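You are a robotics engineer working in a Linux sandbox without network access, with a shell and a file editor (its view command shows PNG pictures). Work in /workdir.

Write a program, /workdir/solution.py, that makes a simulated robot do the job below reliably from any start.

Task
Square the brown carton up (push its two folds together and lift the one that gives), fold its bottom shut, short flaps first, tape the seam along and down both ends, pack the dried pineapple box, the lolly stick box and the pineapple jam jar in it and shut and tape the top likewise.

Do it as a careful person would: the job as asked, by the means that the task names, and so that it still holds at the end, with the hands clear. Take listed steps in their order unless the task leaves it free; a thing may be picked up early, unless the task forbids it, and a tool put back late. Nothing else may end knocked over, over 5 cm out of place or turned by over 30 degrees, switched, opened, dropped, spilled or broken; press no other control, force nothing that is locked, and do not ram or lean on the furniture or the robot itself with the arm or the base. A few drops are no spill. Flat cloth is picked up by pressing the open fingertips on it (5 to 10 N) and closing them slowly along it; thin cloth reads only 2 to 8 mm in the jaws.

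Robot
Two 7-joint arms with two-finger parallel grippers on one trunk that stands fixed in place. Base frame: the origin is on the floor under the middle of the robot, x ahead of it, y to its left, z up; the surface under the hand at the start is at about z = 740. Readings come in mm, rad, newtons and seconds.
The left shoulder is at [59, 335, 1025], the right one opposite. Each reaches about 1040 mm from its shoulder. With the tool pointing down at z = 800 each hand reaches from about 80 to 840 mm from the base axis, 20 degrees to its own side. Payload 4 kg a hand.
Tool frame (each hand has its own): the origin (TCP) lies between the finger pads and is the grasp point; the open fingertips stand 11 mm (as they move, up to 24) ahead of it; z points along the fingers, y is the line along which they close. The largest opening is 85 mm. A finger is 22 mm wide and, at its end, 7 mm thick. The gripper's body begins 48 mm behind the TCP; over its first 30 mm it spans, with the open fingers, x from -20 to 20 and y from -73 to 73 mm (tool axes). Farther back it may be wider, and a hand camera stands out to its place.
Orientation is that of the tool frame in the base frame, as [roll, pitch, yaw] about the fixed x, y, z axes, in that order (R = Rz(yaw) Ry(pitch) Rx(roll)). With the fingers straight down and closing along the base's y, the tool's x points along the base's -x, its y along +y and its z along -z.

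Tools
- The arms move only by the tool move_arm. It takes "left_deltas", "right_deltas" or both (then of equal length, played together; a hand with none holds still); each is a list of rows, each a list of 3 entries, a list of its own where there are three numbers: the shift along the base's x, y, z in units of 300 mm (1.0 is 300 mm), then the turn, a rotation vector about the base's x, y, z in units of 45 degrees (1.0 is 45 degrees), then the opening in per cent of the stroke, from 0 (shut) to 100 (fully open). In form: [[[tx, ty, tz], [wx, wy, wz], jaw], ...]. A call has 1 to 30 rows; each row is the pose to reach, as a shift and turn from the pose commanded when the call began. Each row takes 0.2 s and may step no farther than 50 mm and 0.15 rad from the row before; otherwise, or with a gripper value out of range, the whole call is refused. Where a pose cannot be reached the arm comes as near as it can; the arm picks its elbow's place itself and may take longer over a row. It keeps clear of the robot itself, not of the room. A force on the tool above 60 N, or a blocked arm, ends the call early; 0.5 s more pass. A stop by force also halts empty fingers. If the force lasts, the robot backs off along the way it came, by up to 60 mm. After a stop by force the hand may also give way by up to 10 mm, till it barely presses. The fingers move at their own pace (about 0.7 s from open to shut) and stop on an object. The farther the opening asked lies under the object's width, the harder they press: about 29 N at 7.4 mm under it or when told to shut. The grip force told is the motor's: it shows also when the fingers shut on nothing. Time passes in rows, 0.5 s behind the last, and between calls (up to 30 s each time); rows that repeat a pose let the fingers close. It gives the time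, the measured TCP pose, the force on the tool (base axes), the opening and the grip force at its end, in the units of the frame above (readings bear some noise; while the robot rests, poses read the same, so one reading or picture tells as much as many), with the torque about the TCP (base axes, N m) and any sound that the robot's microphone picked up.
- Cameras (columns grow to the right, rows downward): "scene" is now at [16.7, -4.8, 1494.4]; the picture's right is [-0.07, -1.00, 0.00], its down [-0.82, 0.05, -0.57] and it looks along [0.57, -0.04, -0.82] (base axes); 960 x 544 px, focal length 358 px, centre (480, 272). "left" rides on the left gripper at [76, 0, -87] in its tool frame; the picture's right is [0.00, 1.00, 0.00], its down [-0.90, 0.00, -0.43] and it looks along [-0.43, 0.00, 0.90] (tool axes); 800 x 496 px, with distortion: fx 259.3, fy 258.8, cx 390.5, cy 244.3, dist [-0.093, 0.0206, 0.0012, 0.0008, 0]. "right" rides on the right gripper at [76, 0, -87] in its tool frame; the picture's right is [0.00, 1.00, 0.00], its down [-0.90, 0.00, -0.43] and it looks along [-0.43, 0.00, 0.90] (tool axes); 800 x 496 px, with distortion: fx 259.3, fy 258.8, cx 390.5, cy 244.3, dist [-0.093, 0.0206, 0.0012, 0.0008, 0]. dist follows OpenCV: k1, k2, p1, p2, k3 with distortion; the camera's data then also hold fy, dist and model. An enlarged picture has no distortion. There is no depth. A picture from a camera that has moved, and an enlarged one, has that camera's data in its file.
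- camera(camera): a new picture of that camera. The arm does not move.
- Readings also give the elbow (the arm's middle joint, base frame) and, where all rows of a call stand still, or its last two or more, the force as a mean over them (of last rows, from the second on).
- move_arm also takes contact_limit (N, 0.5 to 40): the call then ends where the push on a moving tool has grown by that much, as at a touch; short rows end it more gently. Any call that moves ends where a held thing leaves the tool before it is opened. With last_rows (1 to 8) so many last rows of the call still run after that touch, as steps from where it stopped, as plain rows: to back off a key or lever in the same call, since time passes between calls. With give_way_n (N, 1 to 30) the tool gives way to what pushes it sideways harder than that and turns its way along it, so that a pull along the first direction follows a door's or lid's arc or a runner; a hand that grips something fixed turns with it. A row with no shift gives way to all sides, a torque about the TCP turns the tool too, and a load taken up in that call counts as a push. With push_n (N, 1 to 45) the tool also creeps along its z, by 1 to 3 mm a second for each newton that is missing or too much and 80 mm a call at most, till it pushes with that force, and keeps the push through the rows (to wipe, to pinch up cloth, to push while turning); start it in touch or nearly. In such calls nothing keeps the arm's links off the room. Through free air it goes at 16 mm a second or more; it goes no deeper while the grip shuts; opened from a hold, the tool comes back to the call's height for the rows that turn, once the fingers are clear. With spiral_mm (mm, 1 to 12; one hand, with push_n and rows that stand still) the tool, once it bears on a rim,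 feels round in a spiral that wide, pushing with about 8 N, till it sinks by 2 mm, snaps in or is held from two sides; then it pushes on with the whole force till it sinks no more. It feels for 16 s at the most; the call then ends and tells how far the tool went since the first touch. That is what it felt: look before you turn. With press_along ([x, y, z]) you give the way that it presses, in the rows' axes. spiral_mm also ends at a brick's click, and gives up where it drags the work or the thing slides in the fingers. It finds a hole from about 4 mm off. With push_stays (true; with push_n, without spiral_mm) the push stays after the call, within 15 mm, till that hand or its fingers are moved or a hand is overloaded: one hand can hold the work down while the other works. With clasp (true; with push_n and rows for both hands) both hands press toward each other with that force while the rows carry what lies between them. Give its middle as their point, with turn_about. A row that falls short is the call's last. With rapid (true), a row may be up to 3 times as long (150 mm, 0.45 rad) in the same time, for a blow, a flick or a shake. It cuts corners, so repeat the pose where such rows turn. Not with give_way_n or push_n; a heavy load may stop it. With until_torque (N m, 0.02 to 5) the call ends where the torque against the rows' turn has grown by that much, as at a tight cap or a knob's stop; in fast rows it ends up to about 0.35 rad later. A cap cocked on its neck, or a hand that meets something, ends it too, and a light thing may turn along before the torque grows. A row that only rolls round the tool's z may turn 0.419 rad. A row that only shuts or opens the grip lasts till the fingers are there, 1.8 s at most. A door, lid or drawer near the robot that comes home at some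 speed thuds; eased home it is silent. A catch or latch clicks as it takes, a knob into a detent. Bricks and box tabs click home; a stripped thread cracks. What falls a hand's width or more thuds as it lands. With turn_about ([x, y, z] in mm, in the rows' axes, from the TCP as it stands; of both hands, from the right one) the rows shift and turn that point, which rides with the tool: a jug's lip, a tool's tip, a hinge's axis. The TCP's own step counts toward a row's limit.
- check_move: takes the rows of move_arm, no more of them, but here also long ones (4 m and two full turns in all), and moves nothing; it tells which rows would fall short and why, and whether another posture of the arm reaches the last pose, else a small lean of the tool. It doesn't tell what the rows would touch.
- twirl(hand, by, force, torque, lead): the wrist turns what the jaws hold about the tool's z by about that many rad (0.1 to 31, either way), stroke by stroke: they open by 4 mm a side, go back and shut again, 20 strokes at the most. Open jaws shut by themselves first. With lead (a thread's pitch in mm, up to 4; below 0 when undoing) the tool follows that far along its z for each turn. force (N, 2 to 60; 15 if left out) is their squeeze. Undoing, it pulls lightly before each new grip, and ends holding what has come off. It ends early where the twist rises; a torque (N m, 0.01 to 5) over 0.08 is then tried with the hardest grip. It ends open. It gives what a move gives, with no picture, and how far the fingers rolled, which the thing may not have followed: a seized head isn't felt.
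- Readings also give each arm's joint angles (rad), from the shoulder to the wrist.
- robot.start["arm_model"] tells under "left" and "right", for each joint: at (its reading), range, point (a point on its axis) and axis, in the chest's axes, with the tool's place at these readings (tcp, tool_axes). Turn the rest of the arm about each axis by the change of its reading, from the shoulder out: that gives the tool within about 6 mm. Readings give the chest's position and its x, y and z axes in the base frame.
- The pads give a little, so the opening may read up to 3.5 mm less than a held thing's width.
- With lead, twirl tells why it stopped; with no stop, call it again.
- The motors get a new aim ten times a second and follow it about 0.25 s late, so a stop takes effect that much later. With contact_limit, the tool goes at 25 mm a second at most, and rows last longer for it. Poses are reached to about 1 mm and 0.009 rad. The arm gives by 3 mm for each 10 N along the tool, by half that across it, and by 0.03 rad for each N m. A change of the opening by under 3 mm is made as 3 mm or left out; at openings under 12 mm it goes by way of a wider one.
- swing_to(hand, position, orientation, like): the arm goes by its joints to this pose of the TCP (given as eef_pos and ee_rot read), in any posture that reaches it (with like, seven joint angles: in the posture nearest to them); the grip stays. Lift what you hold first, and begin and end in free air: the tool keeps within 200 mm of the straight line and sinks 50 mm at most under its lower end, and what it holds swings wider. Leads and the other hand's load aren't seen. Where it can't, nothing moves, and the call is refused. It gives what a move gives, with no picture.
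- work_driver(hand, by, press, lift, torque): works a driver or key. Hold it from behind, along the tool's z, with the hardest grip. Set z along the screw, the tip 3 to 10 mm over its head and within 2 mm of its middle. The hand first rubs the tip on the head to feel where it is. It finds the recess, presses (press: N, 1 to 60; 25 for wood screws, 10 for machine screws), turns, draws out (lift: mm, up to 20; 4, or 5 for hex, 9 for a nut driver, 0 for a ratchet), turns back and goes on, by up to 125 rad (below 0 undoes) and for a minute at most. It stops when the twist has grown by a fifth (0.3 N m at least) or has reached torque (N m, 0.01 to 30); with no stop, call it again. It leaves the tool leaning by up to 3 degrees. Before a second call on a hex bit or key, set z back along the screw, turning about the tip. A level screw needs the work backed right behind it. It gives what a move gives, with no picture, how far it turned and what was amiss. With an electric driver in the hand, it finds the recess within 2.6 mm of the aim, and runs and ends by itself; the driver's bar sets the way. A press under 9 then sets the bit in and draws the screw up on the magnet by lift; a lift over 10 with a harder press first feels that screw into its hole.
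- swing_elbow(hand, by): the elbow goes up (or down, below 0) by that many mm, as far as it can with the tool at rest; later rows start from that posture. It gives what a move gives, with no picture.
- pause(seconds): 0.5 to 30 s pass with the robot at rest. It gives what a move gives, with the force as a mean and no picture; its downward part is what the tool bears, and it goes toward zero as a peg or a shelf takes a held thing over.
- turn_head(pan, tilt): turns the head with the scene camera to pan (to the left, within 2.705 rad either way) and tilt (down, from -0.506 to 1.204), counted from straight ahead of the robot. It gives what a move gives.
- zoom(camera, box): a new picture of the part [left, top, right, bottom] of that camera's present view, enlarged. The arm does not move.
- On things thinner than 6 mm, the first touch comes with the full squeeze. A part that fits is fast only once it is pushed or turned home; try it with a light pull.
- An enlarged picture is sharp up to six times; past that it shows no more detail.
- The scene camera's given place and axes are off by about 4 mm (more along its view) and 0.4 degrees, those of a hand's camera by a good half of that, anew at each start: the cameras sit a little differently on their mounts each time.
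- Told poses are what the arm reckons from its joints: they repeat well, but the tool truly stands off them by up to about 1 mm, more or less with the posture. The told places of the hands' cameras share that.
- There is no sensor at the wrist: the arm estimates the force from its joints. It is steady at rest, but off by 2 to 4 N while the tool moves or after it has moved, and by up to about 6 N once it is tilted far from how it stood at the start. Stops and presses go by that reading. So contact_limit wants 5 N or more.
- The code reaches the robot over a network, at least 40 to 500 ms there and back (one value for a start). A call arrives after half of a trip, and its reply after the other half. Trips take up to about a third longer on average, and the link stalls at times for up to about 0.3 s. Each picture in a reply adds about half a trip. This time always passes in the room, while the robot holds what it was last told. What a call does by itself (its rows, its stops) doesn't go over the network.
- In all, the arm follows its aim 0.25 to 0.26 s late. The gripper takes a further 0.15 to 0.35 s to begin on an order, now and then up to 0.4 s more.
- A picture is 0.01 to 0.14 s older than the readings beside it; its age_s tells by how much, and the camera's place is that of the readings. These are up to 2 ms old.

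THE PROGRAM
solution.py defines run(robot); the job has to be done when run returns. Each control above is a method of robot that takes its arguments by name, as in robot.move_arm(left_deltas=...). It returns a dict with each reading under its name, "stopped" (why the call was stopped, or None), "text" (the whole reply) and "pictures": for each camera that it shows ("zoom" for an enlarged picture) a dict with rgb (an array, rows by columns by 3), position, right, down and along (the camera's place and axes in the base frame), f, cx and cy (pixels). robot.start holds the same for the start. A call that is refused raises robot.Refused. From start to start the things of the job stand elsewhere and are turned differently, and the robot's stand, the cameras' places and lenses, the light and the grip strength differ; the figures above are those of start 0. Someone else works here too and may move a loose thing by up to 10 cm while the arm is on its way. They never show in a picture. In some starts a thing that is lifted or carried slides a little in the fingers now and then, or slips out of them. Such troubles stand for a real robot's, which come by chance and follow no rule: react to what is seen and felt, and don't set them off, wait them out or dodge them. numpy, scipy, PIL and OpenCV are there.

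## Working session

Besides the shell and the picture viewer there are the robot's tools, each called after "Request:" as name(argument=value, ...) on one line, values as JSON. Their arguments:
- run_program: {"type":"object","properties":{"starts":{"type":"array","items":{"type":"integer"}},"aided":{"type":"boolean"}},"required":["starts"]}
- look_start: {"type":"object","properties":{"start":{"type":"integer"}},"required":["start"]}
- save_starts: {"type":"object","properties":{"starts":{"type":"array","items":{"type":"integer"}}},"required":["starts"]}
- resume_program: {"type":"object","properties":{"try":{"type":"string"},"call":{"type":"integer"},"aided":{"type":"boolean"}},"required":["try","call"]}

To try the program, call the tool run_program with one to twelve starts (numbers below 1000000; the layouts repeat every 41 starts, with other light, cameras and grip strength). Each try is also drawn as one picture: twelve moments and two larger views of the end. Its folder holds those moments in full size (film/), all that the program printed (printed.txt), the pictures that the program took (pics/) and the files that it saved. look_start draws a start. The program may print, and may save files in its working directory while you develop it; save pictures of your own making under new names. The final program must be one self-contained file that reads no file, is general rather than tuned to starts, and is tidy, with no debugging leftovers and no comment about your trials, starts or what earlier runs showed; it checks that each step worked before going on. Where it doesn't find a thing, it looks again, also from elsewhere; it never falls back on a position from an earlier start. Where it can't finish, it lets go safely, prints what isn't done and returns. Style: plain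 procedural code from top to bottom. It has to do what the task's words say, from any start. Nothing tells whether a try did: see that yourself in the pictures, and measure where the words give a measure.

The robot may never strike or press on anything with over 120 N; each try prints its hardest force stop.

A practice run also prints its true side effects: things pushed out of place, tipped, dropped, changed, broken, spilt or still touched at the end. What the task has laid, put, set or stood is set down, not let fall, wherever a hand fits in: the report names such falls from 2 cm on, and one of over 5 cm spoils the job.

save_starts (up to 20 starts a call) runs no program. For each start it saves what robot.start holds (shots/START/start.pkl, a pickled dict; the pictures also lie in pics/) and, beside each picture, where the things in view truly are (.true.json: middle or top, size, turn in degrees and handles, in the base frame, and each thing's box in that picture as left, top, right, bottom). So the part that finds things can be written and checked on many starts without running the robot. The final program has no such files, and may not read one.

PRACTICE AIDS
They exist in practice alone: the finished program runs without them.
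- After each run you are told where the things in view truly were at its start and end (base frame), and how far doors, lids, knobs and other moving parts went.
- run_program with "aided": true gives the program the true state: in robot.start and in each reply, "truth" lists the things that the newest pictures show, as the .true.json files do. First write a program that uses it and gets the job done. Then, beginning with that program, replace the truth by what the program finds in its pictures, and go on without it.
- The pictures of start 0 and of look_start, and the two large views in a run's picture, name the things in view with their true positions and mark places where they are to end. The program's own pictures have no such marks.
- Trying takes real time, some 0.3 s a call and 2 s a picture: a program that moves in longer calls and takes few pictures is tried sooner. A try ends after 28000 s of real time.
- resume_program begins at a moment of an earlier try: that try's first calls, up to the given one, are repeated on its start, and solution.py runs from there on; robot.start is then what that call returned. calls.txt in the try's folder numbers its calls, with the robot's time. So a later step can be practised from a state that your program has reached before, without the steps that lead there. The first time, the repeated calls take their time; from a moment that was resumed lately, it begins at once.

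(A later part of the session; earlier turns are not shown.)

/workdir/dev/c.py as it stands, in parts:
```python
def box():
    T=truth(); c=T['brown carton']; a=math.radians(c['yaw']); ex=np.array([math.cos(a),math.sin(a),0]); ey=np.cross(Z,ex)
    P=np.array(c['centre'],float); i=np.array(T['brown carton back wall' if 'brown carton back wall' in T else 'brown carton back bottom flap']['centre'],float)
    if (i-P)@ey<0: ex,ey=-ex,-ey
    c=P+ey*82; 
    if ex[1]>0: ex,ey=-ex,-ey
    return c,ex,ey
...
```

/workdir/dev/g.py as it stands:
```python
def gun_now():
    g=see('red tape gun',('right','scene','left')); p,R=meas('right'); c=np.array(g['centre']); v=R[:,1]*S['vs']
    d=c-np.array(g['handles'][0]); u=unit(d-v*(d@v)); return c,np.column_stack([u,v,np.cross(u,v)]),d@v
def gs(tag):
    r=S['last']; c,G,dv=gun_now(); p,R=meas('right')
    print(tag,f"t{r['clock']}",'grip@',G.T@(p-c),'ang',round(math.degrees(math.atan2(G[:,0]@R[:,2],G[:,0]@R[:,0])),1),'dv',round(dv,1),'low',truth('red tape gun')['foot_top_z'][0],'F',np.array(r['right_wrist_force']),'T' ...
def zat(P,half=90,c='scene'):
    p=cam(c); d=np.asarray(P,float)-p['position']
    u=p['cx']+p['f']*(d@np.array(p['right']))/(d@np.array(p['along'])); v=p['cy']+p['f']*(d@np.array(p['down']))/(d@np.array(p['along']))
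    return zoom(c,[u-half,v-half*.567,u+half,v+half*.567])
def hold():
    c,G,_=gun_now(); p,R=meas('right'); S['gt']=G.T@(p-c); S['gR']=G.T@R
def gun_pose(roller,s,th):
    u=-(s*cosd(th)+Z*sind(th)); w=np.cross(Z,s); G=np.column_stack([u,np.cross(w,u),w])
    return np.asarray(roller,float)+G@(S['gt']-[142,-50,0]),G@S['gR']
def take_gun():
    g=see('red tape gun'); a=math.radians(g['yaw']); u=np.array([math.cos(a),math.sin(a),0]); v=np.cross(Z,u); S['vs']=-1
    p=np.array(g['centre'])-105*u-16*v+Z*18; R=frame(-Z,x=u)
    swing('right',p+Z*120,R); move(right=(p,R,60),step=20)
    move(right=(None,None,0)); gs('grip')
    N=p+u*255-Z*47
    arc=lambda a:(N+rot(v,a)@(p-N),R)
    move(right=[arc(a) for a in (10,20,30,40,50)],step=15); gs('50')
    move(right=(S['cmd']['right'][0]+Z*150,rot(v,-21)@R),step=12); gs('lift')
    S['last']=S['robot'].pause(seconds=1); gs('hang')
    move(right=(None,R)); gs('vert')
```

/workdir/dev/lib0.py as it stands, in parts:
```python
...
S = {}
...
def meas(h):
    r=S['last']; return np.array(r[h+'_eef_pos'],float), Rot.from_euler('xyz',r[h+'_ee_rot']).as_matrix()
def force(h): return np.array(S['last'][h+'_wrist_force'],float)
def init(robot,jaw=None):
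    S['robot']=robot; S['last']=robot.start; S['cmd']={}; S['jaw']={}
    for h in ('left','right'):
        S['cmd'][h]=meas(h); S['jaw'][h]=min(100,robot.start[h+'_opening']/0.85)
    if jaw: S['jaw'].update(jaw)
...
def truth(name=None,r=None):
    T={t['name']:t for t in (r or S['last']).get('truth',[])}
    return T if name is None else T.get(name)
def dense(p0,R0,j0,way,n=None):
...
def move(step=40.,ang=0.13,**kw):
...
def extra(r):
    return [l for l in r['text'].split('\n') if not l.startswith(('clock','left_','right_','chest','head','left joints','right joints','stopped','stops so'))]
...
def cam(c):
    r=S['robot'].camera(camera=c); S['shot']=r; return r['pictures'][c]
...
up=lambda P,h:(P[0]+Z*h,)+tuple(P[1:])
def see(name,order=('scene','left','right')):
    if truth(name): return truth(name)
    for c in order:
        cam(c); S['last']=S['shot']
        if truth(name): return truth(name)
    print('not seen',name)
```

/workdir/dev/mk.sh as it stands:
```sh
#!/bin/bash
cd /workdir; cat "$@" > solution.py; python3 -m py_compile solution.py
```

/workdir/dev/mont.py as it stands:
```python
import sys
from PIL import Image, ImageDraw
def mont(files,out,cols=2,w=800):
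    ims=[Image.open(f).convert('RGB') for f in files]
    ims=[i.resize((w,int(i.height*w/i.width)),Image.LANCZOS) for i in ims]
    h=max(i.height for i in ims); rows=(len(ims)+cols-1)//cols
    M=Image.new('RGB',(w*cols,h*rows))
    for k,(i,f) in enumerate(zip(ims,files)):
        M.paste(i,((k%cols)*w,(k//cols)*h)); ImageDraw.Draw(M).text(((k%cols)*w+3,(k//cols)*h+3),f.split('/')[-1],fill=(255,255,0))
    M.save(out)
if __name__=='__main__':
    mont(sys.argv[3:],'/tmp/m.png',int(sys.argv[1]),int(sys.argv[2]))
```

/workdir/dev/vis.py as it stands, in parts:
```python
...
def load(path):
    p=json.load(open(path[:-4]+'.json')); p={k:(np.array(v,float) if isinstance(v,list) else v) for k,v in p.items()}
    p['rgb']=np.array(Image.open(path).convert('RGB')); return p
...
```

Request:
resume_program(try="025_start38", call=78, aided=true)

```text
start 38: the program crashed; ended at 186 s after 5 calls; force stops 0; side effects: order carton back bottom is still touched; order carton front bottom is still touched; picture: runs/028_start38/film.png
truly, at the start (base frame, mm): brown carton middle [451.0, -170.0, 742.0], turned -90.0 degrees; dried pineapple box middle [455.0, 149.0, 764.0], turned 103.0 degrees; brown carton inside top [408.0, -170.0, 823.0], turned -90.0 degrees; lolly stick box middle [538.0, 168.0, 759.0], turned 103.0 degrees; pineapple jam jar middle [377.0, 132.0, 774.0], turned 103.0 degrees; teal goods tray middle [460.0, 150.0, 745.0], turned 103.0 degrees; brown carton back wall middle [451.0, -330.0, 751.0], turned to 178.0 degrees (shut 90.0, open 0.0); brown carton back top flap middle [539.0, -330.0, 751.0], turned to 0.0 degrees (shut 90.0, open 0.0); brown carton back bottom flap middle [362.0, -330.0, 751.0], turned to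 0.0 degrees (shut 90.0, open 0.0); brown carton left wall middle [451.0, -140.0, 748.0], turned to 2.0 degrees (shut 90.0, open 0.0); brown carton front top flap middle [539.0, -170.0, 742.0], turned to 0.0 degrees (shut 90.0, open 0.0); brown carton left top flap middle [535.0, -140.0, 748.0], turned to 0.0 degrees (shut 90.0, open 0.0); brown carton front bottom flap middle [362.0, -170.0, 742.0], turned to 0.0 degrees (shut 90.0, open 0.0); brown carton left bottom flap middle [366.0, -140.0, 748.0], turned to 0.0 degrees (shut 90.0, open 0.0); carton leaflet middle [810.0, -250.0, 873.0], turned -90.0 degrees; red tape gun middle [460.0, -590.0, 769.0], turned 10.0 degrees
truly, at the end (base frame, mm): brown carton middle [349.0, -192.0, 869.0], turned -97.0 degrees; dried pineapple box middle [455.0, 149.0, 764.0], turned 103.0 degrees; brown carton inside top [430.0, -202.0, 911.0], turned -97.0 degrees; lolly stick box middle [538.0, 168.0, 759.0], turned 103.0 degrees; pineapple jam jar middle [377.0, 132.0, 774.0], turned 103.0 degrees; brown carton right bottom flap middle [423.0, -276.0, 913.0], turned to 89.7 degrees (shut 90.0, open 0.0); brown carton back bottom flap middle [470.0, -214.0, 918.0], turned to 89.3 degrees (shut 90.0, open 0.0); brown carton front bottom flap middle [390.0, -197.0, 917.0], turned to 89.9 degrees (shut 90.0, open 0.0); brown carton right wall middle [416.0, -316.0, 869.0], turned to 87.7 degrees (shut 90.0, open 0.0); brown carton back wall middle [511.0, -219.0, 869.0], turned to 92.3 degrees (shut 90.0, open 0.0); brown carton left bottom flap middle [437.0, -135.0, 913.0], turned to 89.7 degrees (shut 90.0, open 0.0); brown carton right top flap middle [416.0, -316.0, 784.0], turned to -0.0 degrees (shut 90.0, open 0.0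); brown carton left wall middle [444.0, -94.0, 869.0], turned to 87.7 degrees (shut 90.0, open 0.0); brown carton back top flap middle [510.0, -219.0, 780.0], turned to 1.0 degrees (shut 90.0, open 0.0); brown carton front top flap middle [350.0, -192.0, 780.0], turned to 0.6 degrees (shut 90.0, open 0.0); brown carton left top flap middle [444.0, -94.0, 784.0], turned to -0.0 degrees (shut 90.0, open 0.0)
truly, parts that move: brown carton back wall turns from 90 (shut) to 0 (open) degrees: 178 at the start, 92.3 to 178 on the way, 92.3 at the end; brown carton back top flap turns from 90 (shut) to 0 (open) degrees: 0 at the start, 0 to 1 on the way, 1 at the end; brown carton back bottom flap turns from 90 (shut) to 0 (open) degrees: 0 at the start, 0 to 89.3 on the way, 89.3 at the end; brown carton left wall turns from 90 (shut) to 0 (open) degrees: 2 at the start, 2 to 87.7 on the way, 87.7 at the end; brown carton front top flap turns from 90 (shut) to 0 (open) degrees: 0 at the start, 0 to 0.6 on the way, 0.6 at the end; brown carton left top flap turns from 90 (shut) to 0 (open) degrees: 0 at the start, 0 to 0 on the way, -0 at the end; brown carton front bottom flap turns from 90 (shut) to 0 (open) degrees: 0 at the start, 0 to 89.9 on the way, 89.9 at the end; brown carton left bottom flap turns from 90 (shut) to 0 (open) degrees: 0 at the start, 0 to 89.7 on the way, 89.7 at the end
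not seen red tape gun
Traceback (most recent call last):
  File "solution.py", line 185, in run
    take_gun(); cam('right'); cam('scene'); cam('left')
    ~~~~~~~~^^
  File "solution.py", line 173, in take_gun
    g=see('red tape gun'); a=math.radians(g['yaw']); u=np.array([math.cos(a),math.sin(a),0]); v=np.cross(Z,u); S['vs']=-1
                                          ~^^^^^^^
TypeError: 'NoneType' object is not subscriptable
```

```bash
cd /workdir && ls runs | tail -3 && ls runs/028_start38/pics && python3 dev/mont.py 2 700 $(ls runs/028_start38/pics/*.png | tail -4)
```

```text
026_start38
027_start38
028_start38
108_left.json
108_left.png
109_scene.json
109_scene.png
110_zoom.json
110_zoom.png
111_scene.json
111_scene.png
112_left.json
112_left.png
113_right.json
113_right.png
```

View /tmp/m.png

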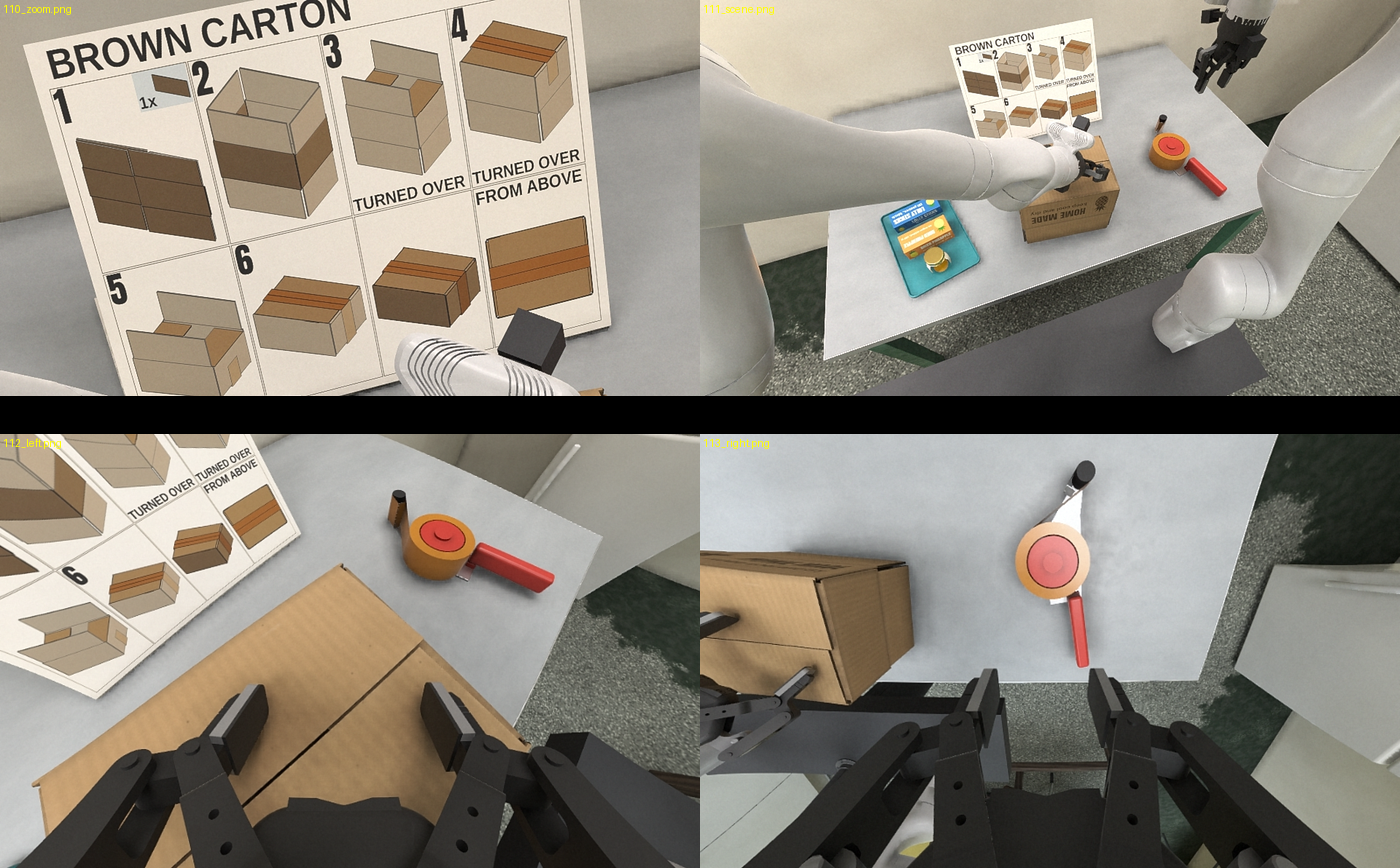

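```bash
cd /workdir && python3 - <<'E'
import re
s=open('dev/lib0.py').read()
s=s[:s.index('def see(')]
open('dev/lib0.py','w').write(s)
s=open('dev/g.py').read()
s=s.replace("g=see('red tape gun',('right','scene','left'))","g=gun_truth()").replace("g=see('red tape gun')","g=gun_truth()").replace("truth('red tape gun')['foot_top_z'][0]","S['gun']['foot_top_z'][0]")
s+='''
def gun_truth():
    g=truth('red tape gun')
    if not g:
        p,R=meas('right')
        for c,P in (('scene',p+R[:,2]*60 if S.get('gunheld') else [460,-590,769]),('right',p+R[:,2]*60 if S.get('gunheld') else [460,-590,769])):
            try: zat(P,25,c)
            except Exception as e: print('zoom',str(e)[:80]); continue
            g=truth('red tape gun',S['shot'])
            if g: break
            print('zoomed',c,list(truth(None,S['shot'])))
    if not g and not S.get('gunheld'): g=dict(centre=[460,-590,769],yaw=10,handles=[[371,-623,769]],foot_top_z=[740,798])
    S['gun']=g; return g
'''
s=s.replace("move(right=(None,None,0)); gs('grip')","move(right=(None,None,0)); S['gunheld']=1; gs('grip')")
open('dev/g.py','w').write(s)
E
cat > dev/e9.py <<'E'
def run(robot):
    init(robot,{'left':100,'right':60})
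    take_gun(); cam('right'); cam('scene'); cam('left')
E
dev/mk.sh dev/lib0.py dev/c.py dev/g.py dev/e9.py
```

```text
(no output)
```

Request:
resume_program(try="025_start38", call=78, aided=true)

```text
start 38: the program ran to its end; ended at 203 s after 14 calls; force stops 0; side effects: order carton back bottom is still touched; order carton front bottom is still touched; order gun is still touched; picture: runs/029_start38/film.png
truly, at the start (base frame, mm): brown carton middle [451.0, -170.0, 742.0], turned -90.0 degrees; dried pineapple box middle [455.0, 149.0, 764.0], turned 103.0 degrees; brown carton inside top [408.0, -170.0, 823.0], turned -90.0 degrees; lolly stick box middle [538.0, 168.0, 759.0], turned 103.0 degrees; pineapple jam jar middle [377.0, 132.0, 774.0], turned 103.0 degrees; teal goods tray middle [460.0, 150.0, 745.0], turned 103.0 degrees; brown carton back wall middle [451.0, -330.0, 751.0], turned to 178.0 degrees (shut 90.0, open 0.0); brown carton back top flap middle [539.0, -330.0, 751.0], turned to 0.0 degrees (shut 90.0, open 0.0); brown carton back bottom flap middle [362.0, -330.0, 751.0], turned to 0.0 degrees (shut 90.0, open 0.0); brown carton left wall middle [451.0, -140.0, 748.0], turned to 2.0 degrees (shut 90.0, open 0.0); brown carton front top flap middle [539.0, -170.0, 742.0], turned to 0.0 degrees (shut 90.0, open 0.0); brown carton left top flap middle [535.0, -140.0, 748.0], turned to 0.0 degrees (shut 90.0, open 0.0); brown carton front bottom flap middle [362.0, -170.0, 742.0], turned to 0.0 degrees (shut 90.0, open 0.0); brown carton left bottom flap middle [366.0, -140.0, 748.0], turned to 0.0 degrees (shut 90.0, open 0.0); carton leaflet middle [810.0, -250.0, 873.0], turned -90.0 degrees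; red tape gun middle [460.0, -590.0, 769.0], turned 10.0 degrees
truly, at the end (base frame, mm): brown carton middle [349.0, -192.0, 869.0], turned -97.0 degrees; dried pineapple box middle [455.0, 149.0, 764.0], turned 103.0 degrees; brown carton inside top [430.0, -202.0, 911.0], turned -97.0 degrees; lolly stick box middle [538.0, 168.0, 759.0], turned 103.0 degrees; pineapple jam jar middle [377.0, 132.0, 774.0], turned 103.0 degrees; brown carton right bottom flap middle [422.0, -276.0, 913.0], turned to 89.7 degrees (shut 90.0, open 0.0); brown carton back bottom flap middle [470.0, -214.0, 917.0], turned to 89.8 degrees (shut 90.0, open 0.0); brown carton front bottom flap middle [389.0, -197.0, 917.0], turned to 90.0 degrees (shut 90.0, open 0.0); brown carton right wall middle [416.0, -316.0, 869.0], turned to 87.6 degrees (shut 90.0, open 0.0); brown carton back wall middle [510.0, -219.0, 869.0], turned to 92.4 degrees (shut 90.0, open 0.0); brown carton left bottom flap middle [437.0, -135.0, 913.0], turned to 89.7 degrees (shut 90.0, open 0.0); red tape gun middle [500.0, -583.0, 990.0], turned 6.0 degrees; brown carton right top flap middle [416.0, -316.0, 784.0], turned to -0.0 degrees (shut 90.0, open 0.0); brown carton left wall middle [444.0, -94.0, 869.0], turned to 87.6 degrees (shut 90.0, open 0.0); brown carton back top flap middle [510.0, -219.0, 780.0], turned to 0.8 degrees (shut 90.0, open 0.0); brown carton front top flap middle [350.0, -192.0, 780.0], turned to 0.9 degrees (shut 90.0, open 0.0)
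truly, parts that move: brown carton back wall turns from 90 (shut) to 0 (open) degrees: 178 at the start, 92.3 to 178 on the way, 92.4 at the end; brown carton back top flap turns from 90 (shut) to 0 (open) degrees: 0 at the start, 0 to 1 on the way, 0.8 at the end; brown carton back bottom flap turns from 90 (shut) to 0 (open) degrees: 0 at the start, 0 to 89.8 on the way, 89.8 at the end; brown carton left wall turns from 90 (shut) to 0 (open) degrees: 2 at the start, 2 to 87.7 on the way, 87.6 at the end; brown carton front top flap turns from 90 (shut) to 0 (open) degrees: 0 at the start, 0 to 0.9 on the way, 0.9 at the end; brown carton left top flap turns from 90 (shut) to 0 (open) degrees: 0 at the start, 0 to 0 on the way, -0 at the end; brown carton front bottom flap turns from 90 (shut) to 0 (open) degrees: 0 at the start, 0 to 90 on the way, 90 at the end; brown carton left bottom flap turns from 90 (shut) to 0 (open) degrees: 0 at the start, 0 to 89.7 on the way, 89.7 at the end
zoomed scene ['brown carton', 'dried pineapple box', 'brown carton inside', 'lolly stick box', 'pineapple jam jar', 'brown carton right bottom flap', 'brown carton back bottom flap', 'brown carton front bottom flap', 'brown carton right wall', 'brown carton back wall', 'brown carton left bottom flap', 'brown carton right top flap', 'brown carton left wall', 'brown carton back top flap', 'brown carton front top flap', 'brown carton left top flap']
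zoomed right ['brown carton', 'dried pineapple box', 'brown carton inside', 'lolly stick box', 'pineapple jam jar', 'brown carton right bottom flap', 'brown carton back bottom flap', 'brown carton front bottom flap', 'brown carton right wall', 'brown carton back wall', 'brown carton left bottom flap', 'brown carton right top flap', 'brown carton left wall', 'brown carton back top flap', 'brown carton front top flap', 'brown carton left top flap']
grip t191.7 grip@ [-104.7  -16.9   18.5] ang -0.0 dv 16.9 low 740.0 F [ 0.3 -0.1  0.6] T [-0.01, -0.14, -0.06] o 22.1 20.4 
50 t196.3 grip@ [-120.2  -16.4   13.2] ang 47.6 dv 16.0 low 734.0 F [ 0.  -0.5 -4.4] T [-0.16, 0.25, -0.04] o 22.1 20.7 
lift t199.5 grip@ [-127.   -15.9    4.2] ang 77.0 dv 15.7 low 864.0 F [ 2.1  0.9 -5.5] T [-0.12, 0.46, -0.07] o 22.1 21.6 
hang t201.2 grip@ [-126.7  -16.3    3.5] ang 78.8 dv 16.1 low 860.0 F [ 2.   0.9 -5.5] T [-0.12, 0.45, -0.07] o 22.1 21.3 
vert t202.4 grip@ [-127.6  -16.8    2.1] ang 80.6 dv 16.5 low 834.0 F [ 0.5 -0.7 -4.1] T [0.18, 0.07, -0.04] o 22.1 20.7
```

```bash
cd /workdir && python3 dev/mont.py 2 700 $(ls runs/029_start38/pics/*.png | tail -3) $(ls runs/029_start38/film/* | tail -1); tail -3 runs/029_start38/calls.txt
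```

```text
90 202.5 s camera
91 202.7 s camera
92 202.9 s camera
```

View /tmp/m.png

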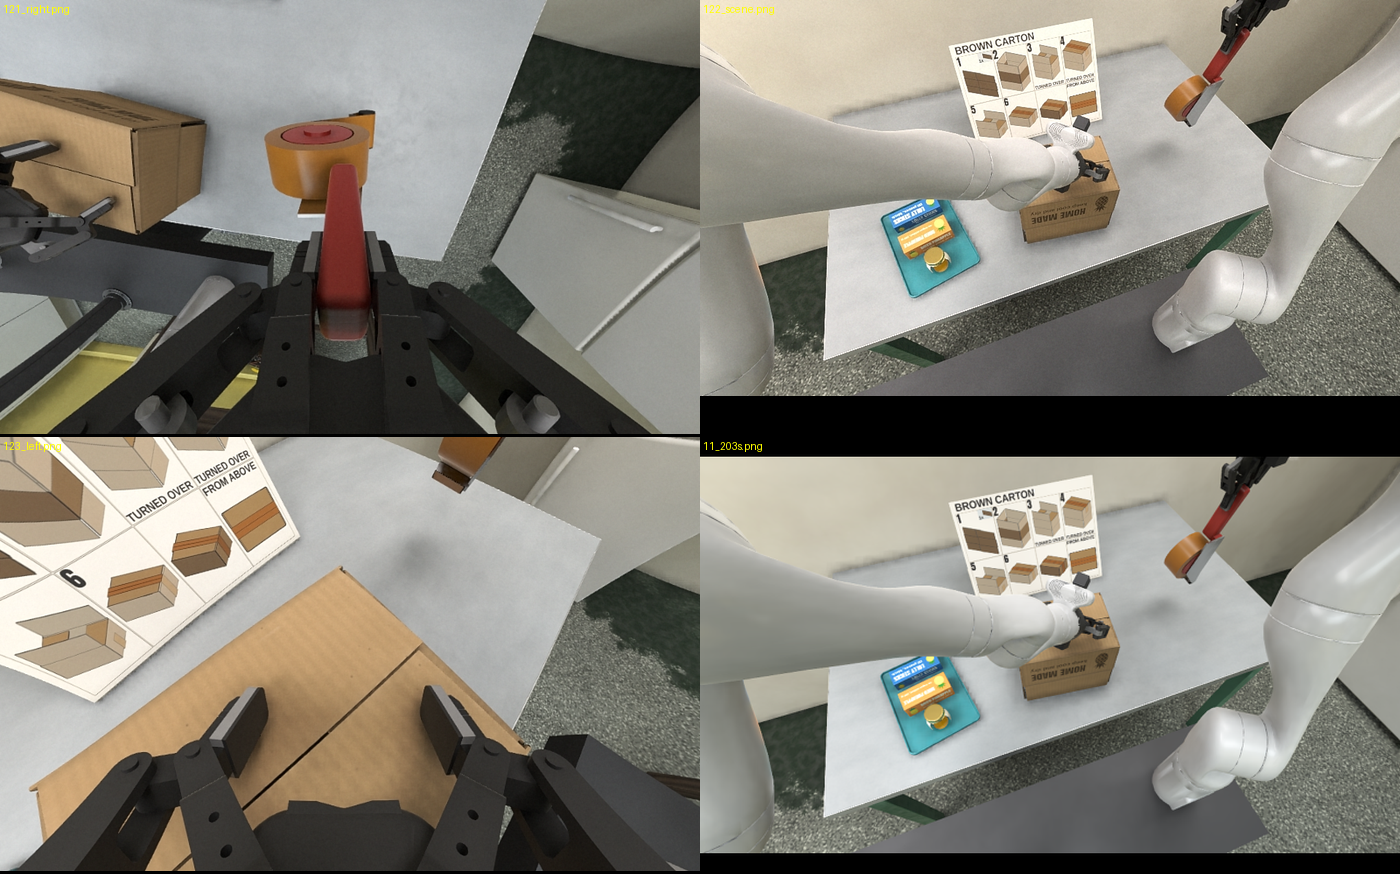

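```bash
cd /workdir && cat > dev/e10.py <<'E'
def run(robot):
    init(robot,{'left':100,'right':0}); S['vs']=-1; S['gunheld']=1; S['carry']=1
    cam('scene'); S['last']=S['shot']; c,ex,ey=box(); hold(); top=c+Z*49.75
    def G(a,h,th): return gun_pose(top+ex*a+Z*h,ex,th)
    def st(tag):
        cg,GG,_=gun_now(); ro=cg+GG@[142,-50,0]; c2,ex2,ey2=box(); r=S['last']; T=truth()
        print(tag,r['clock'],'roller',np.array([ex2,ey2,Z])@(ro-c2-Z*49.75),'th',round(math.degrees(math.atan2(-GG[2,0],-GG[:,0]@ex)),1),'grip',GG.T@(meas('right')[0]-cg),'F',np.array([ex,ey,Z])@force('right'),'T',r['right_wrist_torque'],'o',r['right_opening'],'box',c2-c,str(extra(r) or '')[:150],[n for n in T if 'carton' not in n and 'box' not in n and 'jar' not in n and 'gun' not in n])
    move(right=[G(150,130,90),G(-165,110,90)],step=30); st('over'); hold()
    move(right=[G(-165,40,105),G(-150,-55,105)],step=20); st('beside'); hold()
    for a in (-128,-120,-112): move(right=G(a,-55,105),step=4); st(a)
    cam('right')
    for h in (-35,-15,0): move(right=G(-112,h,105),step=5); st(h)
    cam('right')
    move(right=[G(-113,5,100),G(-110,8,95),G(-100,9,90)],step=3); st('corner')
    for a in (-80,-55): move(right=G(a,9,85),step=5); st(a)
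    cam('right'); cam('scene'); cam('left')
E
dev/mk.sh dev/lib0.py dev/c.py dev/g.py dev/e10.py
```

```text
(no output)
```

Request:
resume_program(try="029_start38", call=92, aided=true)

```text
start 38: the program crashed; ended at 204 s after 1 calls; force stops 0; side effects: order carton back bottom is still touched; order carton front bottom is still touched; order gun is still touched; picture: runs/030_start38/film.png
truly, at the start (base frame, mm): brown carton middle [451.0, -170.0, 742.0], turned -90.0 degrees; dried pineapple box middle [455.0, 149.0, 764.0], turned 103.0 degrees; brown carton inside top [408.0, -170.0, 823.0], turned -90.0 degrees; lolly stick box middle [538.0, 168.0, 759.0], turned 103.0 degrees; pineapple jam jar middle [377.0, 132.0, 774.0], turned 103.0 degrees; teal goods tray middle [460.0, 150.0, 745.0], turned 103.0 degrees; brown carton back wall middle [451.0, -330.0, 751.0], turned to 178.0 degrees (shut 90.0, open 0.0); brown carton back top flap middle [539.0, -330.0, 751.0], turned to 0.0 degrees (shut 90.0, open 0.0); brown carton back bottom flap middle [362.0, -330.0, 751.0], turned to 0.0 degrees (shut 90.0, open 0.0); brown carton left wall middle [451.0, -140.0, 748.0], turned to 2.0 degrees (shut 90.0, open 0.0); brown carton front top flap middle [539.0, -170.0, 742.0], turned to 0.0 degrees (shut 90.0, open 0.0); brown carton left top flap middle [535.0, -140.0, 748.0], turned to 0.0 degrees (shut 90.0, open 0.0); brown carton front bottom flap middle [362.0, -170.0, 742.0], turned to 0.0 degrees (shut 90.0, open 0.0); brown carton left bottom flap middle [366.0, -140.0, 748.0], turned to 0.0 degrees (shut 90.0, open 0.0); carton leaflet middle [810.0, -250.0, 873.0], turned -90.0 degrees; red tape gun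 middle [460.0, -590.0, 769.0], turned 10.0 degrees
truly, at the end (base frame, mm): brown carton middle [349.0, -192.0, 869.0], turned -97.0 degrees; dried pineapple box middle [455.0, 149.0, 764.0], turned 103.0 degrees; brown carton inside top [430.0, -202.0, 911.0], turned -97.0 degrees; lolly stick box middle [538.0, 168.0, 759.0], turned 103.0 degrees; pineapple jam jar middle [377.0, 132.0, 774.0], turned 103.0 degrees; brown carton right bottom flap middle [422.0, -276.0, 913.0], turned to 89.7 degrees (shut 90.0, open 0.0); brown carton back bottom flap middle [470.0, -214.0, 917.0], turned to 89.8 degrees (shut 90.0, open 0.0); brown carton front bottom flap middle [389.0, -197.0, 917.0], turned to 90.0 degrees (shut 90.0, open 0.0); brown carton right wall middle [416.0, -316.0, 869.0], turned to 87.6 degrees (shut 90.0, open 0.0); brown carton back wall middle [510.0, -219.0, 869.0], turned to 92.4 degrees (shut 90.0, open 0.0); brown carton left bottom flap middle [437.0, -135.0, 913.0], turned to 89.7 degrees (shut 90.0, open 0.0); red tape gun middle [492.0, -584.0, 988.0], turned 7.0 degrees; brown carton right top flap middle [416.0, -316.0, 784.0], turned to -0.0 degrees (shut 90.0, open 0.0); brown carton left wall middle [444.0, -94.0, 869.0], turned to 87.6 degrees (shut 90.0, open 0.0); brown carton back top flap middle [510.0, -219.0, 780.0], turned to 0.8 degrees (shut 90.0, open 0.0); brown carton front top flap middle [350.0, -192.0, 780.0], turned to 0.9 degrees (shut 90.0, open 0.0)
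truly, parts that move: brown carton back wall turns from 90 (shut) to 0 (open) degrees: 178 at the start, 92.3 to 178 on the way, 92.4 at the end; brown carton back top flap turns from 90 (shut) to 0 (open) degrees: 0 at the start, 0 to 1 on the way, 0.8 at the end; brown carton back bottom flap turns from 90 (shut) to 0 (open) degrees: 0 at the start, 0 to 89.8 on the way, 89.8 at the end; brown carton left wall turns from 90 (shut) to 0 (open) degrees: 2 at the start, 2 to 87.7 on the way, 87.6 at the end; brown carton front top flap turns from 90 (shut) to 0 (open) degrees: 0 at the start, 0 to 0.9 on the way, 0.9 at the end; brown carton left top flap turns from 90 (shut) to 0 (open) degrees: 0 at the start, 0 to 0 on the way, -0 at the end; brown carton front bottom flap turns from 90 (shut) to 0 (open) degrees: 0 at the start, 0 to 90 on the way, 90 at the end; brown carton left bottom flap turns from 90 (shut) to 0 (open) degrees: 0 at the start, 0 to 89.7 on the way, 89.7 at the end
Traceback (most recent call last):
  File "solution.py", line 192, in run
    cam('scene'); S['last']=S['shot']; c,ex,ey=box(); hold(); top=c+Z*49.75
                                                      ~~~~^^
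  File "solution.py", line 162, in hold
    c,G,_=gun_now(); p,R=meas('right'); S['gt']=G.T@(p-c); S['gR']=G.T@R
          ~~~~~~~^^
  File "solution.py", line 152, in gun_now
    g=gun_truth(); p,R=meas('right'); c=np.array(g['centre']); v=R[:,1]*S['vs']
                       ~~~~^^^^^^^^^
  File "solution.py", line 16, in meas
    r=S['last']; return np.array(r[h+'_eef_pos'],float), Rot.from_euler('xyz',r[h+'_ee_rot']).as_matrix()
                                 ~^^^^^^^^^^^^^^
KeyError: 'right_eef_pos'
```

```bash
cd /workdir && python3 - <<'E'
s=open('dev/lib0.py').read()
s=s.replace("""    T={t['name']:t for t in (r or S['last']).get('truth',[])}
    return T if name is None else T.get(name)""","""    T=S.setdefault('T',{})
    return T if name is None else T.get(name)
class Tap:
    def __init__(s,r): s.r=r; s.start=r.start; s.Refused=r.Refused; s.note(r.start)
    def note(s,r):
        S.setdefault('T',{}).update({t['name']:t for t in r.get('truth',[])}); S['fresh']=[t['name'] for t in r.get('truth',[])]
        return r
    def __getattr__(s,n): return lambda **k:s.note(getattr(s.r,n)(**k))""")
s=s.replace("S['robot']=robot; S['last']=robot.start;","S['robot']=Tap(robot); S['last']=robot.start if 'left_eef_pos' in robot.start else S['robot'].pause(seconds=.5);")
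s=s.replace("robot.start[h+'_opening']","S['last'][h+'_opening']")
open('dev/lib0.py','w').write(s)
s=open('dev/g.py').read()
s=s[:s.index('def gun_truth')]+'''def gun_truth():
    g=truth('red tape gun') or dict(centre=[460,-590,769],yaw=10,handles=[[371,-623,769]],foot_top_z=[740,798])
    if 'red tape gun' not in S['fresh']: print('(stale gun)')
    S['gun']=g; return g
'''
open('dev/g.py','w').write(s)
s=open('dev/e10.py').read().replace("S['last']=S['shot']; ","")
open('dev/e10.py','w').write(s)
E
cat > dev/mock.py <<'E'
"dry run: catches python errors and refused rows before a real run"
import sys,pickle,json,glob,runpy,math,io,contextlib,numpy as np
from scipy.spatial.transform import Rotation as Rot
class Refused(Exception): pass
class R:
    Refused=Refused
    def __init__(s):
        s.start=pickle.load(open('/workdir/shots/38/start.pkl','rb'))
        s.truth=json.load(open(glob.glob('/workdir/shots/38/pics/*scene*.true.json')[0]))
        if isinstance(s.truth,dict): s.truth=s.truth['things']
        for n in ('right bottom flap','right top flap','right wall'): s.truth.append(dict(s.truth[-4],name='brown carton '+n))
        s.start['truth']=s.truth; s.st={k:v for k,v in s.start.items() if k!='pictures'}; s.st['text']=''; s.st['stopped']=None
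    def move_arm(s,**k):
        for h in ('left','right'):
            d=k.get(h+'_deltas')
            if d is None: continue
            assert 1<=len(d)<=30; json.dumps(d); p0=np.zeros(3); r0=Rot.identity()
            for t,w,j in d:
                p=np.array(t)*300; r=Rot.from_rotvec(np.array(w)*math.pi/4); m=3 if k.get('rapid') else 1
                assert np.linalg.norm(p-p0)<=50*m and (r*r0.inv()).magnitude()<=.15*m and 0<=j<=100,(h,p-p0,j); p0,r0=p,r
            s.st[h+'_eef_pos']=list(np.array(s.st[h+'_eef_pos'])+p0); s.st[h+'_ee_rot']=list((r0*Rot.from_euler('xyz',s.st[h+'_ee_rot'])).as_euler('xyz')); s.st[h+'_opening']=j*.85
        return dict(s.st)
    def swing_to(s,hand,position,orientation,like=None):
        json.dumps([position,orientation,like]); s.st[hand+'_eef_pos']=position; s.st[hand+'_ee_rot']=orientation; return dict(s.st)
    def pause(s,seconds): return dict(s.st)
    def turn_head(s,pan,tilt): return dict(s.st)
    def swing_elbow(s,hand,by): return dict(s.st)
    def check_move(s,**k): return dict(text='',stopped=None)
    def camera(s,camera): return dict(pictures={camera:s.start['pictures'][camera]},truth=s.truth,text='',stopped=None)
    def zoom(s,camera,box): json.dumps(box); return dict(pictures={'zoom':s.start['pictures']['scene']},truth=s.truth,text='',stopped=None)
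import os; os.makedirs('/tmp/mock',exist_ok=True); os.chdir('/tmp/mock')
with contextlib.redirect_stdout(io.StringIO()): runpy.run_path('/workdir/solution.py')['run'](R())
print('mock ok')
E
echo 'python3 dev/mock.py 2>&1 | tail -4' >> dev/mk.sh; dev/mk.sh dev/lib0.py dev/c.py dev/g.py dev/e10.py
```

```text
mock ok
```

Request:
resume_program(try="029_start38", call=92, aided=true)

```text
start 38: the program ran to its end; ended at 229 s after 18 calls; force stops 0; side effects: order carton back bottom is still touched; order carton front bottom is still touched; order gun is still touched; picture: runs/031_start38/film.png
truly, at the start (base frame, mm): brown carton middle [451.0, -170.0, 742.0], turned -90.0 degrees; dried pineapple box middle [455.0, 149.0, 764.0], turned 103.0 degrees; brown carton inside top [408.0, -170.0, 823.0], turned -90.0 degrees; lolly stick box middle [538.0, 168.0, 759.0], turned 103.0 degrees; pineapple jam jar middle [377.0, 132.0, 774.0], turned 103.0 degrees; teal goods tray middle [460.0, 150.0, 745.0], turned 103.0 degrees; brown carton back wall middle [451.0, -330.0, 751.0], turned to 178.0 degrees (shut 90.0, open 0.0); brown carton back top flap middle [539.0, -330.0, 751.0], turned to 0.0 degrees (shut 90.0, open 0.0); brown carton back bottom flap middle [362.0, -330.0, 751.0], turned to 0.0 degrees (shut 90.0, open 0.0); brown carton left wall middle [451.0, -140.0, 748.0], turned to 2.0 degrees (shut 90.0, open 0.0); brown carton front top flap middle [539.0, -170.0, 742.0], turned to 0.0 degrees (shut 90.0, open 0.0); brown carton left top flap middle [535.0, -140.0, 748.0], turned to 0.0 degrees (shut 90.0, open 0.0); brown carton front bottom flap middle [362.0, -170.0, 742.0], turned to 0.0 degrees (shut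 90.0, open 0.0); brown carton left bottom flap middle [366.0, -140.0, 748.0], turned to 0.0 degrees (shut 90.0, open 0.0); carton leaflet middle [810.0, -250.0, 873.0], turned -90.0 degrees; red tape gun middle [460.0, -590.0, 769.0], turned 10.0 degrees
truly, at the end (base frame, mm): brown carton middle [349.0, -192.0, 869.0], turned -97.0 degrees; dried pineapple box middle [455.0, 149.0, 764.0], turned 103.0 degrees; brown carton inside top [430.0, -202.0, 911.0], turned -97.0 degrees; lolly stick box middle [538.0, 168.0, 759.0], turned 103.0 degrees; pineapple jam jar middle [377.0, 132.0, 774.0], turned 103.0 degrees; brown carton right bottom flap middle [422.0, -276.0, 913.0], turned to 89.7 degrees (shut 90.0, open 0.0); brown carton back bottom flap middle [470.0, -214.0, 917.0], turned to 89.8 degrees (shut 90.0, open 0.0); brown carton front bottom flap middle [389.0, -197.0, 917.0], turned to 90.0 degrees (shut 90.0, open 0.0); brown carton right wall middle [416.0, -316.0, 869.0], turned to 87.6 degrees (shut 90.0, open 0.0); brown carton back wall middle [511.0, -219.0, 869.0], turned to 92.4 degrees (shut 90.0, open 0.0); brown carton left bottom flap middle [437.0, -135.0, 913.0], turned to 89.7 degrees (shut 90.0, open 0.0); red tape gun middle [434.0, -537.0, 1010.0], turned 43.0 degrees; brown carton right top flap middle [416.0, -316.0, 784.0], turned to -0.0 degrees (shut 90.0, open 0.0); brown carton left wall middle [444.0, -94.0, 869.0], turned to 87.6 degrees (shut 90.0, open 0.0); brown carton back top flap middle [510.0, -219.0, 780.0], turned to 0.9 degrees (shut 90.0, open 0.0); brown carton front top flap middle [350.0, -192.0, 780.0], turned to 0.8 degrees (shut 90.0, open 0.0)
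truly, parts that move: brown carton back wall turns from 90 (shut) to 0 (open) degrees: 178 at the start, 92.4 to 178 on the way, 92.4 at the end; brown carton back top flap turns from 90 (shut) to 0 (open) degrees: 0 at the start, 0 to 0.9 on the way, 0.9 at the end; brown carton back bottom flap turns from 90 (shut) to 0 (open) degrees: 0 at the start, 0 to 89.9 on the way, 89.8 at the end; brown carton left wall turns from 90 (shut) to 0 (open) degrees: 2 at the start, 2 to 87.6 on the way, 87.6 at the end; brown carton front top flap turns from 90 (shut) to 0 (open) degrees: 0 at the start, 0 to 0.9 on the way, 0.8 at the end; brown carton left top flap turns from 90 (shut) to 0 (open) degrees: 0 at the start, 0 to 0 on the way, 0 at the end; brown carton front bottom flap turns from 90 (shut) to 0 (open) degrees: 0 at the start, 0 to 90 on the way, 90 at the end; brown carton left bottom flap turns from 90 (shut) to 0 (open) degrees: 0 at the start, 0 to 89.7 on the way, 89.7 at the end
as far as the arm can: row 8 (row 8: joint 6 at its end (1 is at the shoulder); short by 25.0 mm and 0.035 rad)']
over 205.7 roller [257.6  59.8  47.3] th 89.1 grip [-127.4  -16.    10.1] F [ 0.1  1.3 -5.2] T [0.27, 0.12, 0.1] o 22.1 box [0. 0. 0.] ['right hand out of reach, approached as far as the arm can: row 8 (row 8: joint 6 at its end (1 is at the shoulder); short by 25.0 mm and 0.035 rad)' []
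  OFF right [ -15.3 -426.3  -63.9] 0.136 [ 0.2 -0.1 -4. ] []
beside 208.5 roller [ 271.9   55.3 -120.9] th 104.1 grip [-128.1  -16.2    9.5] F [ 0.1  0.2 -4. ] T [0.23, -0.2, 0.02] o 22.1 box [0. 0. 0.]  []
  OFF right [ -14.9 -426.8  -63.7] 0.133 [ 0.8  1.9 -5.2] []
-128 210.3 roller [ 295.5   60.1 -119.1] th 104.4 grip [-127.9  -16.5   10.6] F [-2.   0.6 -5.2] T [0.02, 0.23, -0.02] o 22.1 box [0. 0. 0.]  []
  OFF right [ -14.7 -426.3  -62.8] 0.133 [ 1.7  1.4 -4.3] []
-120 211.4 roller [ 302.8   58.5 -118.2] th 104.5 grip [-127.8  -16.9    9.4] F [-1.6  1.5 -4.3] T [0.07, 0.29, -0.11] o 22.1 box [0. 0. 0.]  []
  OFF right [ -15.5 -426.   -63.4] 0.133 [ 0.   1.7 -3.9] []
-112 212.4 roller [ 311.    57.5 -118.2] th 104.5 grip [-127.3  -16.4    9.6] F [-1.7 -0.2 -3.9] T [0.08, -0.07, -0.01] o 22.1 box [0. 0. 0.]  []
  OFF right [ -15.  -426.4  -62.9] 0.133 [-0.3 -0.3 -4.6] []
-35 214.1 roller [310.9  58.4 -98.2] th 104.5 grip [-127.7  -16.9    9.1] F [ 0.3 -0.3 -4.6] T [0.33, -0.13, 0.08] o 22.1 box [0. 0. 0.]  []
  OFF right [ -14.8 -426.1  -63.1] 0.133 [ 1.4  1.  -5.5] []
-15 215.5 roller [310.9  58.4 -78.2] th 104.5 grip [-127.6  -16.6    9.3] F [-1.2  1.3 -5.5] T [0.02, 0.19, -0.15] o 22.1 box [0. 0. 0.]  []
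  OFF right [ -15.  -426.4  -63. ] 0.133 [-0.2 -0.7 -5.6] []
0 216.7 roller [310.9  58.4 -63.2] th 104.5 grip [-127.6  -16.9    9.1] F [ 0.7 -0.1 -5.6] T [0.29, -0.13, -0.22] o 22.1 box [0. 0. 0.]  []
  OFF right [ -15.  -426.6  -63.3] 0.135 [ 0.9  0.1 -4.3] []
  OFF right [ -15.4 -426.7  -63.6] 0.136 [ 1.  -0.5 -3.1] []
corner 224.4 roller [322.8  58.3 -54.6] th 89.4 grip [-128.1  -16.6    9. ] F [ 0.4  1.1 -3.1] T [0.22, 0.04, -0.15] o 22.1 box [0. 0. 0.]  []
  OFF right [ -15.2 -427.   -63.4] 0.139 [ 1.8  1.3 -4. ] []
-80 226.8 roller [343.6  61.1 -54.1] th 84.4 grip [-128.   -16.6    9.6] F [-1.5  1.6 -4. ] T [-0.24, 0.1, 0.17] o 22.1 box [0. 0. 0.]  []
  OFF right [ -14.7 -426.2  -62.9] 0.139 [ 0.   1.  -3.3] []
-55 228.5 roller [368.   59.5 -53.2] th 84.5 grip [-127.5  -16.6    8.7] F [-1.  -0.1 -3.3] T [-0.14, 0.08, 0.12] o 22.1 box [0. 0. 0.]  []
```

```bash
cd /workdir; python3 - <<'E'
import pickle,numpy as np
np.set_printoptions(precision=3,suppress=True,linewidth=200)
for k in (0,38,7):
    s=pickle.load(open(f'shots/{k}/start.pkl','rb')); print(k,s['chest position'],s['chest axes'])
s=pickle.load(open('shots/0/start.pkl','rb')); AM=s['arm_model']; print(list(s.keys()))
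import sys; sys.path.insert(0,'dev'); import kin
for h in ('left','right'):
    m=AM[h]; print(h,np.array(m['range'])[:,1],np.array(m['range'])[:,0])
    # zero posture
    from scipy.spatial.transform import Rotation as Rot
    R=np.eye(3); t=np.zeros(3)
    for p,a,q0 in zip(m['point'],m['axis'],m['at']):
        p=np.array(p); a=np.array(a); print((R@p+t).round(1),(R@a)); Ri=Rot.from_rotvec(a/np.linalg.norm(a)*(0-q0)).as_matrix(); t=t+R@(p-Ri@p); R=R@Ri
    print('tcp',R@np.array(m['tcp'])+t,(R@np.array(m['tool_axes']).T).T.tolist().__repr__()[:10],(R@np.array(m['tool_axes']).T).T.ravel())
print(kin.fk('left',[0.988, 0.62, -0.14, 1.775, 1.922, 0.257, -2.042])[0], kin.fk('right',[-0.389, 0.349, 0.211, 1.421, -0.073, 1.382, 0.6])[0])
E
head -c 900 runs/031_start38/printed.txt
```

```text
0 [0.0, -0.0, 1024.6] [[1.0, 0.0004, 0.0], [-0.0004, 1.0, 0.0], [0.0, 0.0, 1.0]]
38 [-0.0, 0.1, 1024.6] [[1.0, 0.0004, 0.0], [-0.0004, 1.0, 0.0], [0.0, 0.0, 1.0]]
7 [0.1, 0.0, 1024.7] [[1.0, 0.0, 0.0], [0.0, 1.0, 0.0], [0.0, 0.0, 1.0]]
['stopped', 'text', 'clock', 'left_eef_pos', 'left_ee_rot', 'left_wrist_force', 'left_wrist_torque', 'left_opening', 'left_grip_force', 'left_joint angles', 'left_elbow', 'right_eef_pos', 'right_ee_rot', 'right_wrist_force', 'right_wrist_torque', 'right_opening', 'right_grip_force', 'right_joint angles', 'right_elbow', 'chest position', 'chest axes', 'head pan, tilt', 'pictures', 'arm_model']
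left [3.054 2.199 3.054 2.531 3.054 2.042 3.054] [-3.054 -2.199 -3.054  0.035 -3.054 -2.042 -3.054]
[  60.   330.  -128.4] [ 0.  0. -1.]
[ 60.  335.4   0. ] [0. 1. 0.]
[ 60.  341.7 210.4] [-0. -0.  1.]
[ 60.  335.4 420.8] [ 0.  1. -0.]
[ 60.  329.  629.2] [0. 0. 1.]
[ 60.  328.8 735.1] [ 0.  1. -0.]
[ 59.9 328.7 902.5] [0. 0. 1.]
tcp [  59.865  328.586 1044.613] [[-1.00000 [-1. -0. -0.  0. -1.  0.  0.  0.  1.]
right [3.054 2.199 3.054 2.531 3.054 2.042 3.054] [-3.054 -2.199 -3.054  0.035 -3.054 -2.042 -3.054]
[  60.  -330.  -128.4] [0. 0. 1.]
[  60.  -335.4    0. ] [-0.  1.  0.]
[  60.  -341.7  210.4] [-0. -0. -1.]
[  60.1 -335.3  420.8] [ 0.  1. -0.]
[  60.1 -329.   629.2] [-0. -0. -1.]
[  60.1 -328.9  735.1] [0. 1. 0.]
[  60.1 -328.7  902.6] [-0.  0. -1.]
tcp [  60.085 -328.714 1044.578] [[-1.00000 [-1.  0.  0. -0. -1. -0.  0. -0.  1.]
[ 425.572 -247.073  933.37 ] [ 449.644 -558.854 1049.798]
  OFF right [ -15.  -426.5  -63.2] 0.135 [ 1.3 -0.3 -5.2] ['right hand out of reach, approached as far as the arm can: row 8 (row 8: joint 6 at its end (1 is at the shoulder); short by 25.0 mm and 0.035 rad)']
over 205.7 roller [257.6  59.8  47.3] th 89.1 grip [-127.4  -16.    10.1] F [ 0.1  1.3 -5.2] T [0.27, 0.12, 0.1] o 22.1 box [0. 0. 0.] ['right hand out of reach, approached as far as the arm can: row 8 (row 8: joint 6 at its end (1 is at the shoulder); short by 25.0 mm and 0.035 rad)' []
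  OFF right [ -15.3 -426.3  -63.9] 0.136 [ 0.2 -0.1 -4. ] []
beside 208.5 roller [ 271.9   55.3 -120.9] th 104.1 grip [-128.1  -16.2    9.5] F [ 0.1  0.2 -4. ] T [0.23, -0.2, 0.02] o 22.1 box [0. 0. 0.]  []
  OFF right [ -14.9 -426.8  -63.7] 0.133 [ 0.8  1.9 -5.2] []
-128 210.3 roller [ 295.5   60.1 -119.1] th 104.4 grip [-127.9  -16.5   10.6] F [-2.   0.6 -5.2] T [0.02, 0.23, -0.02] o 22.1 box [0.
```

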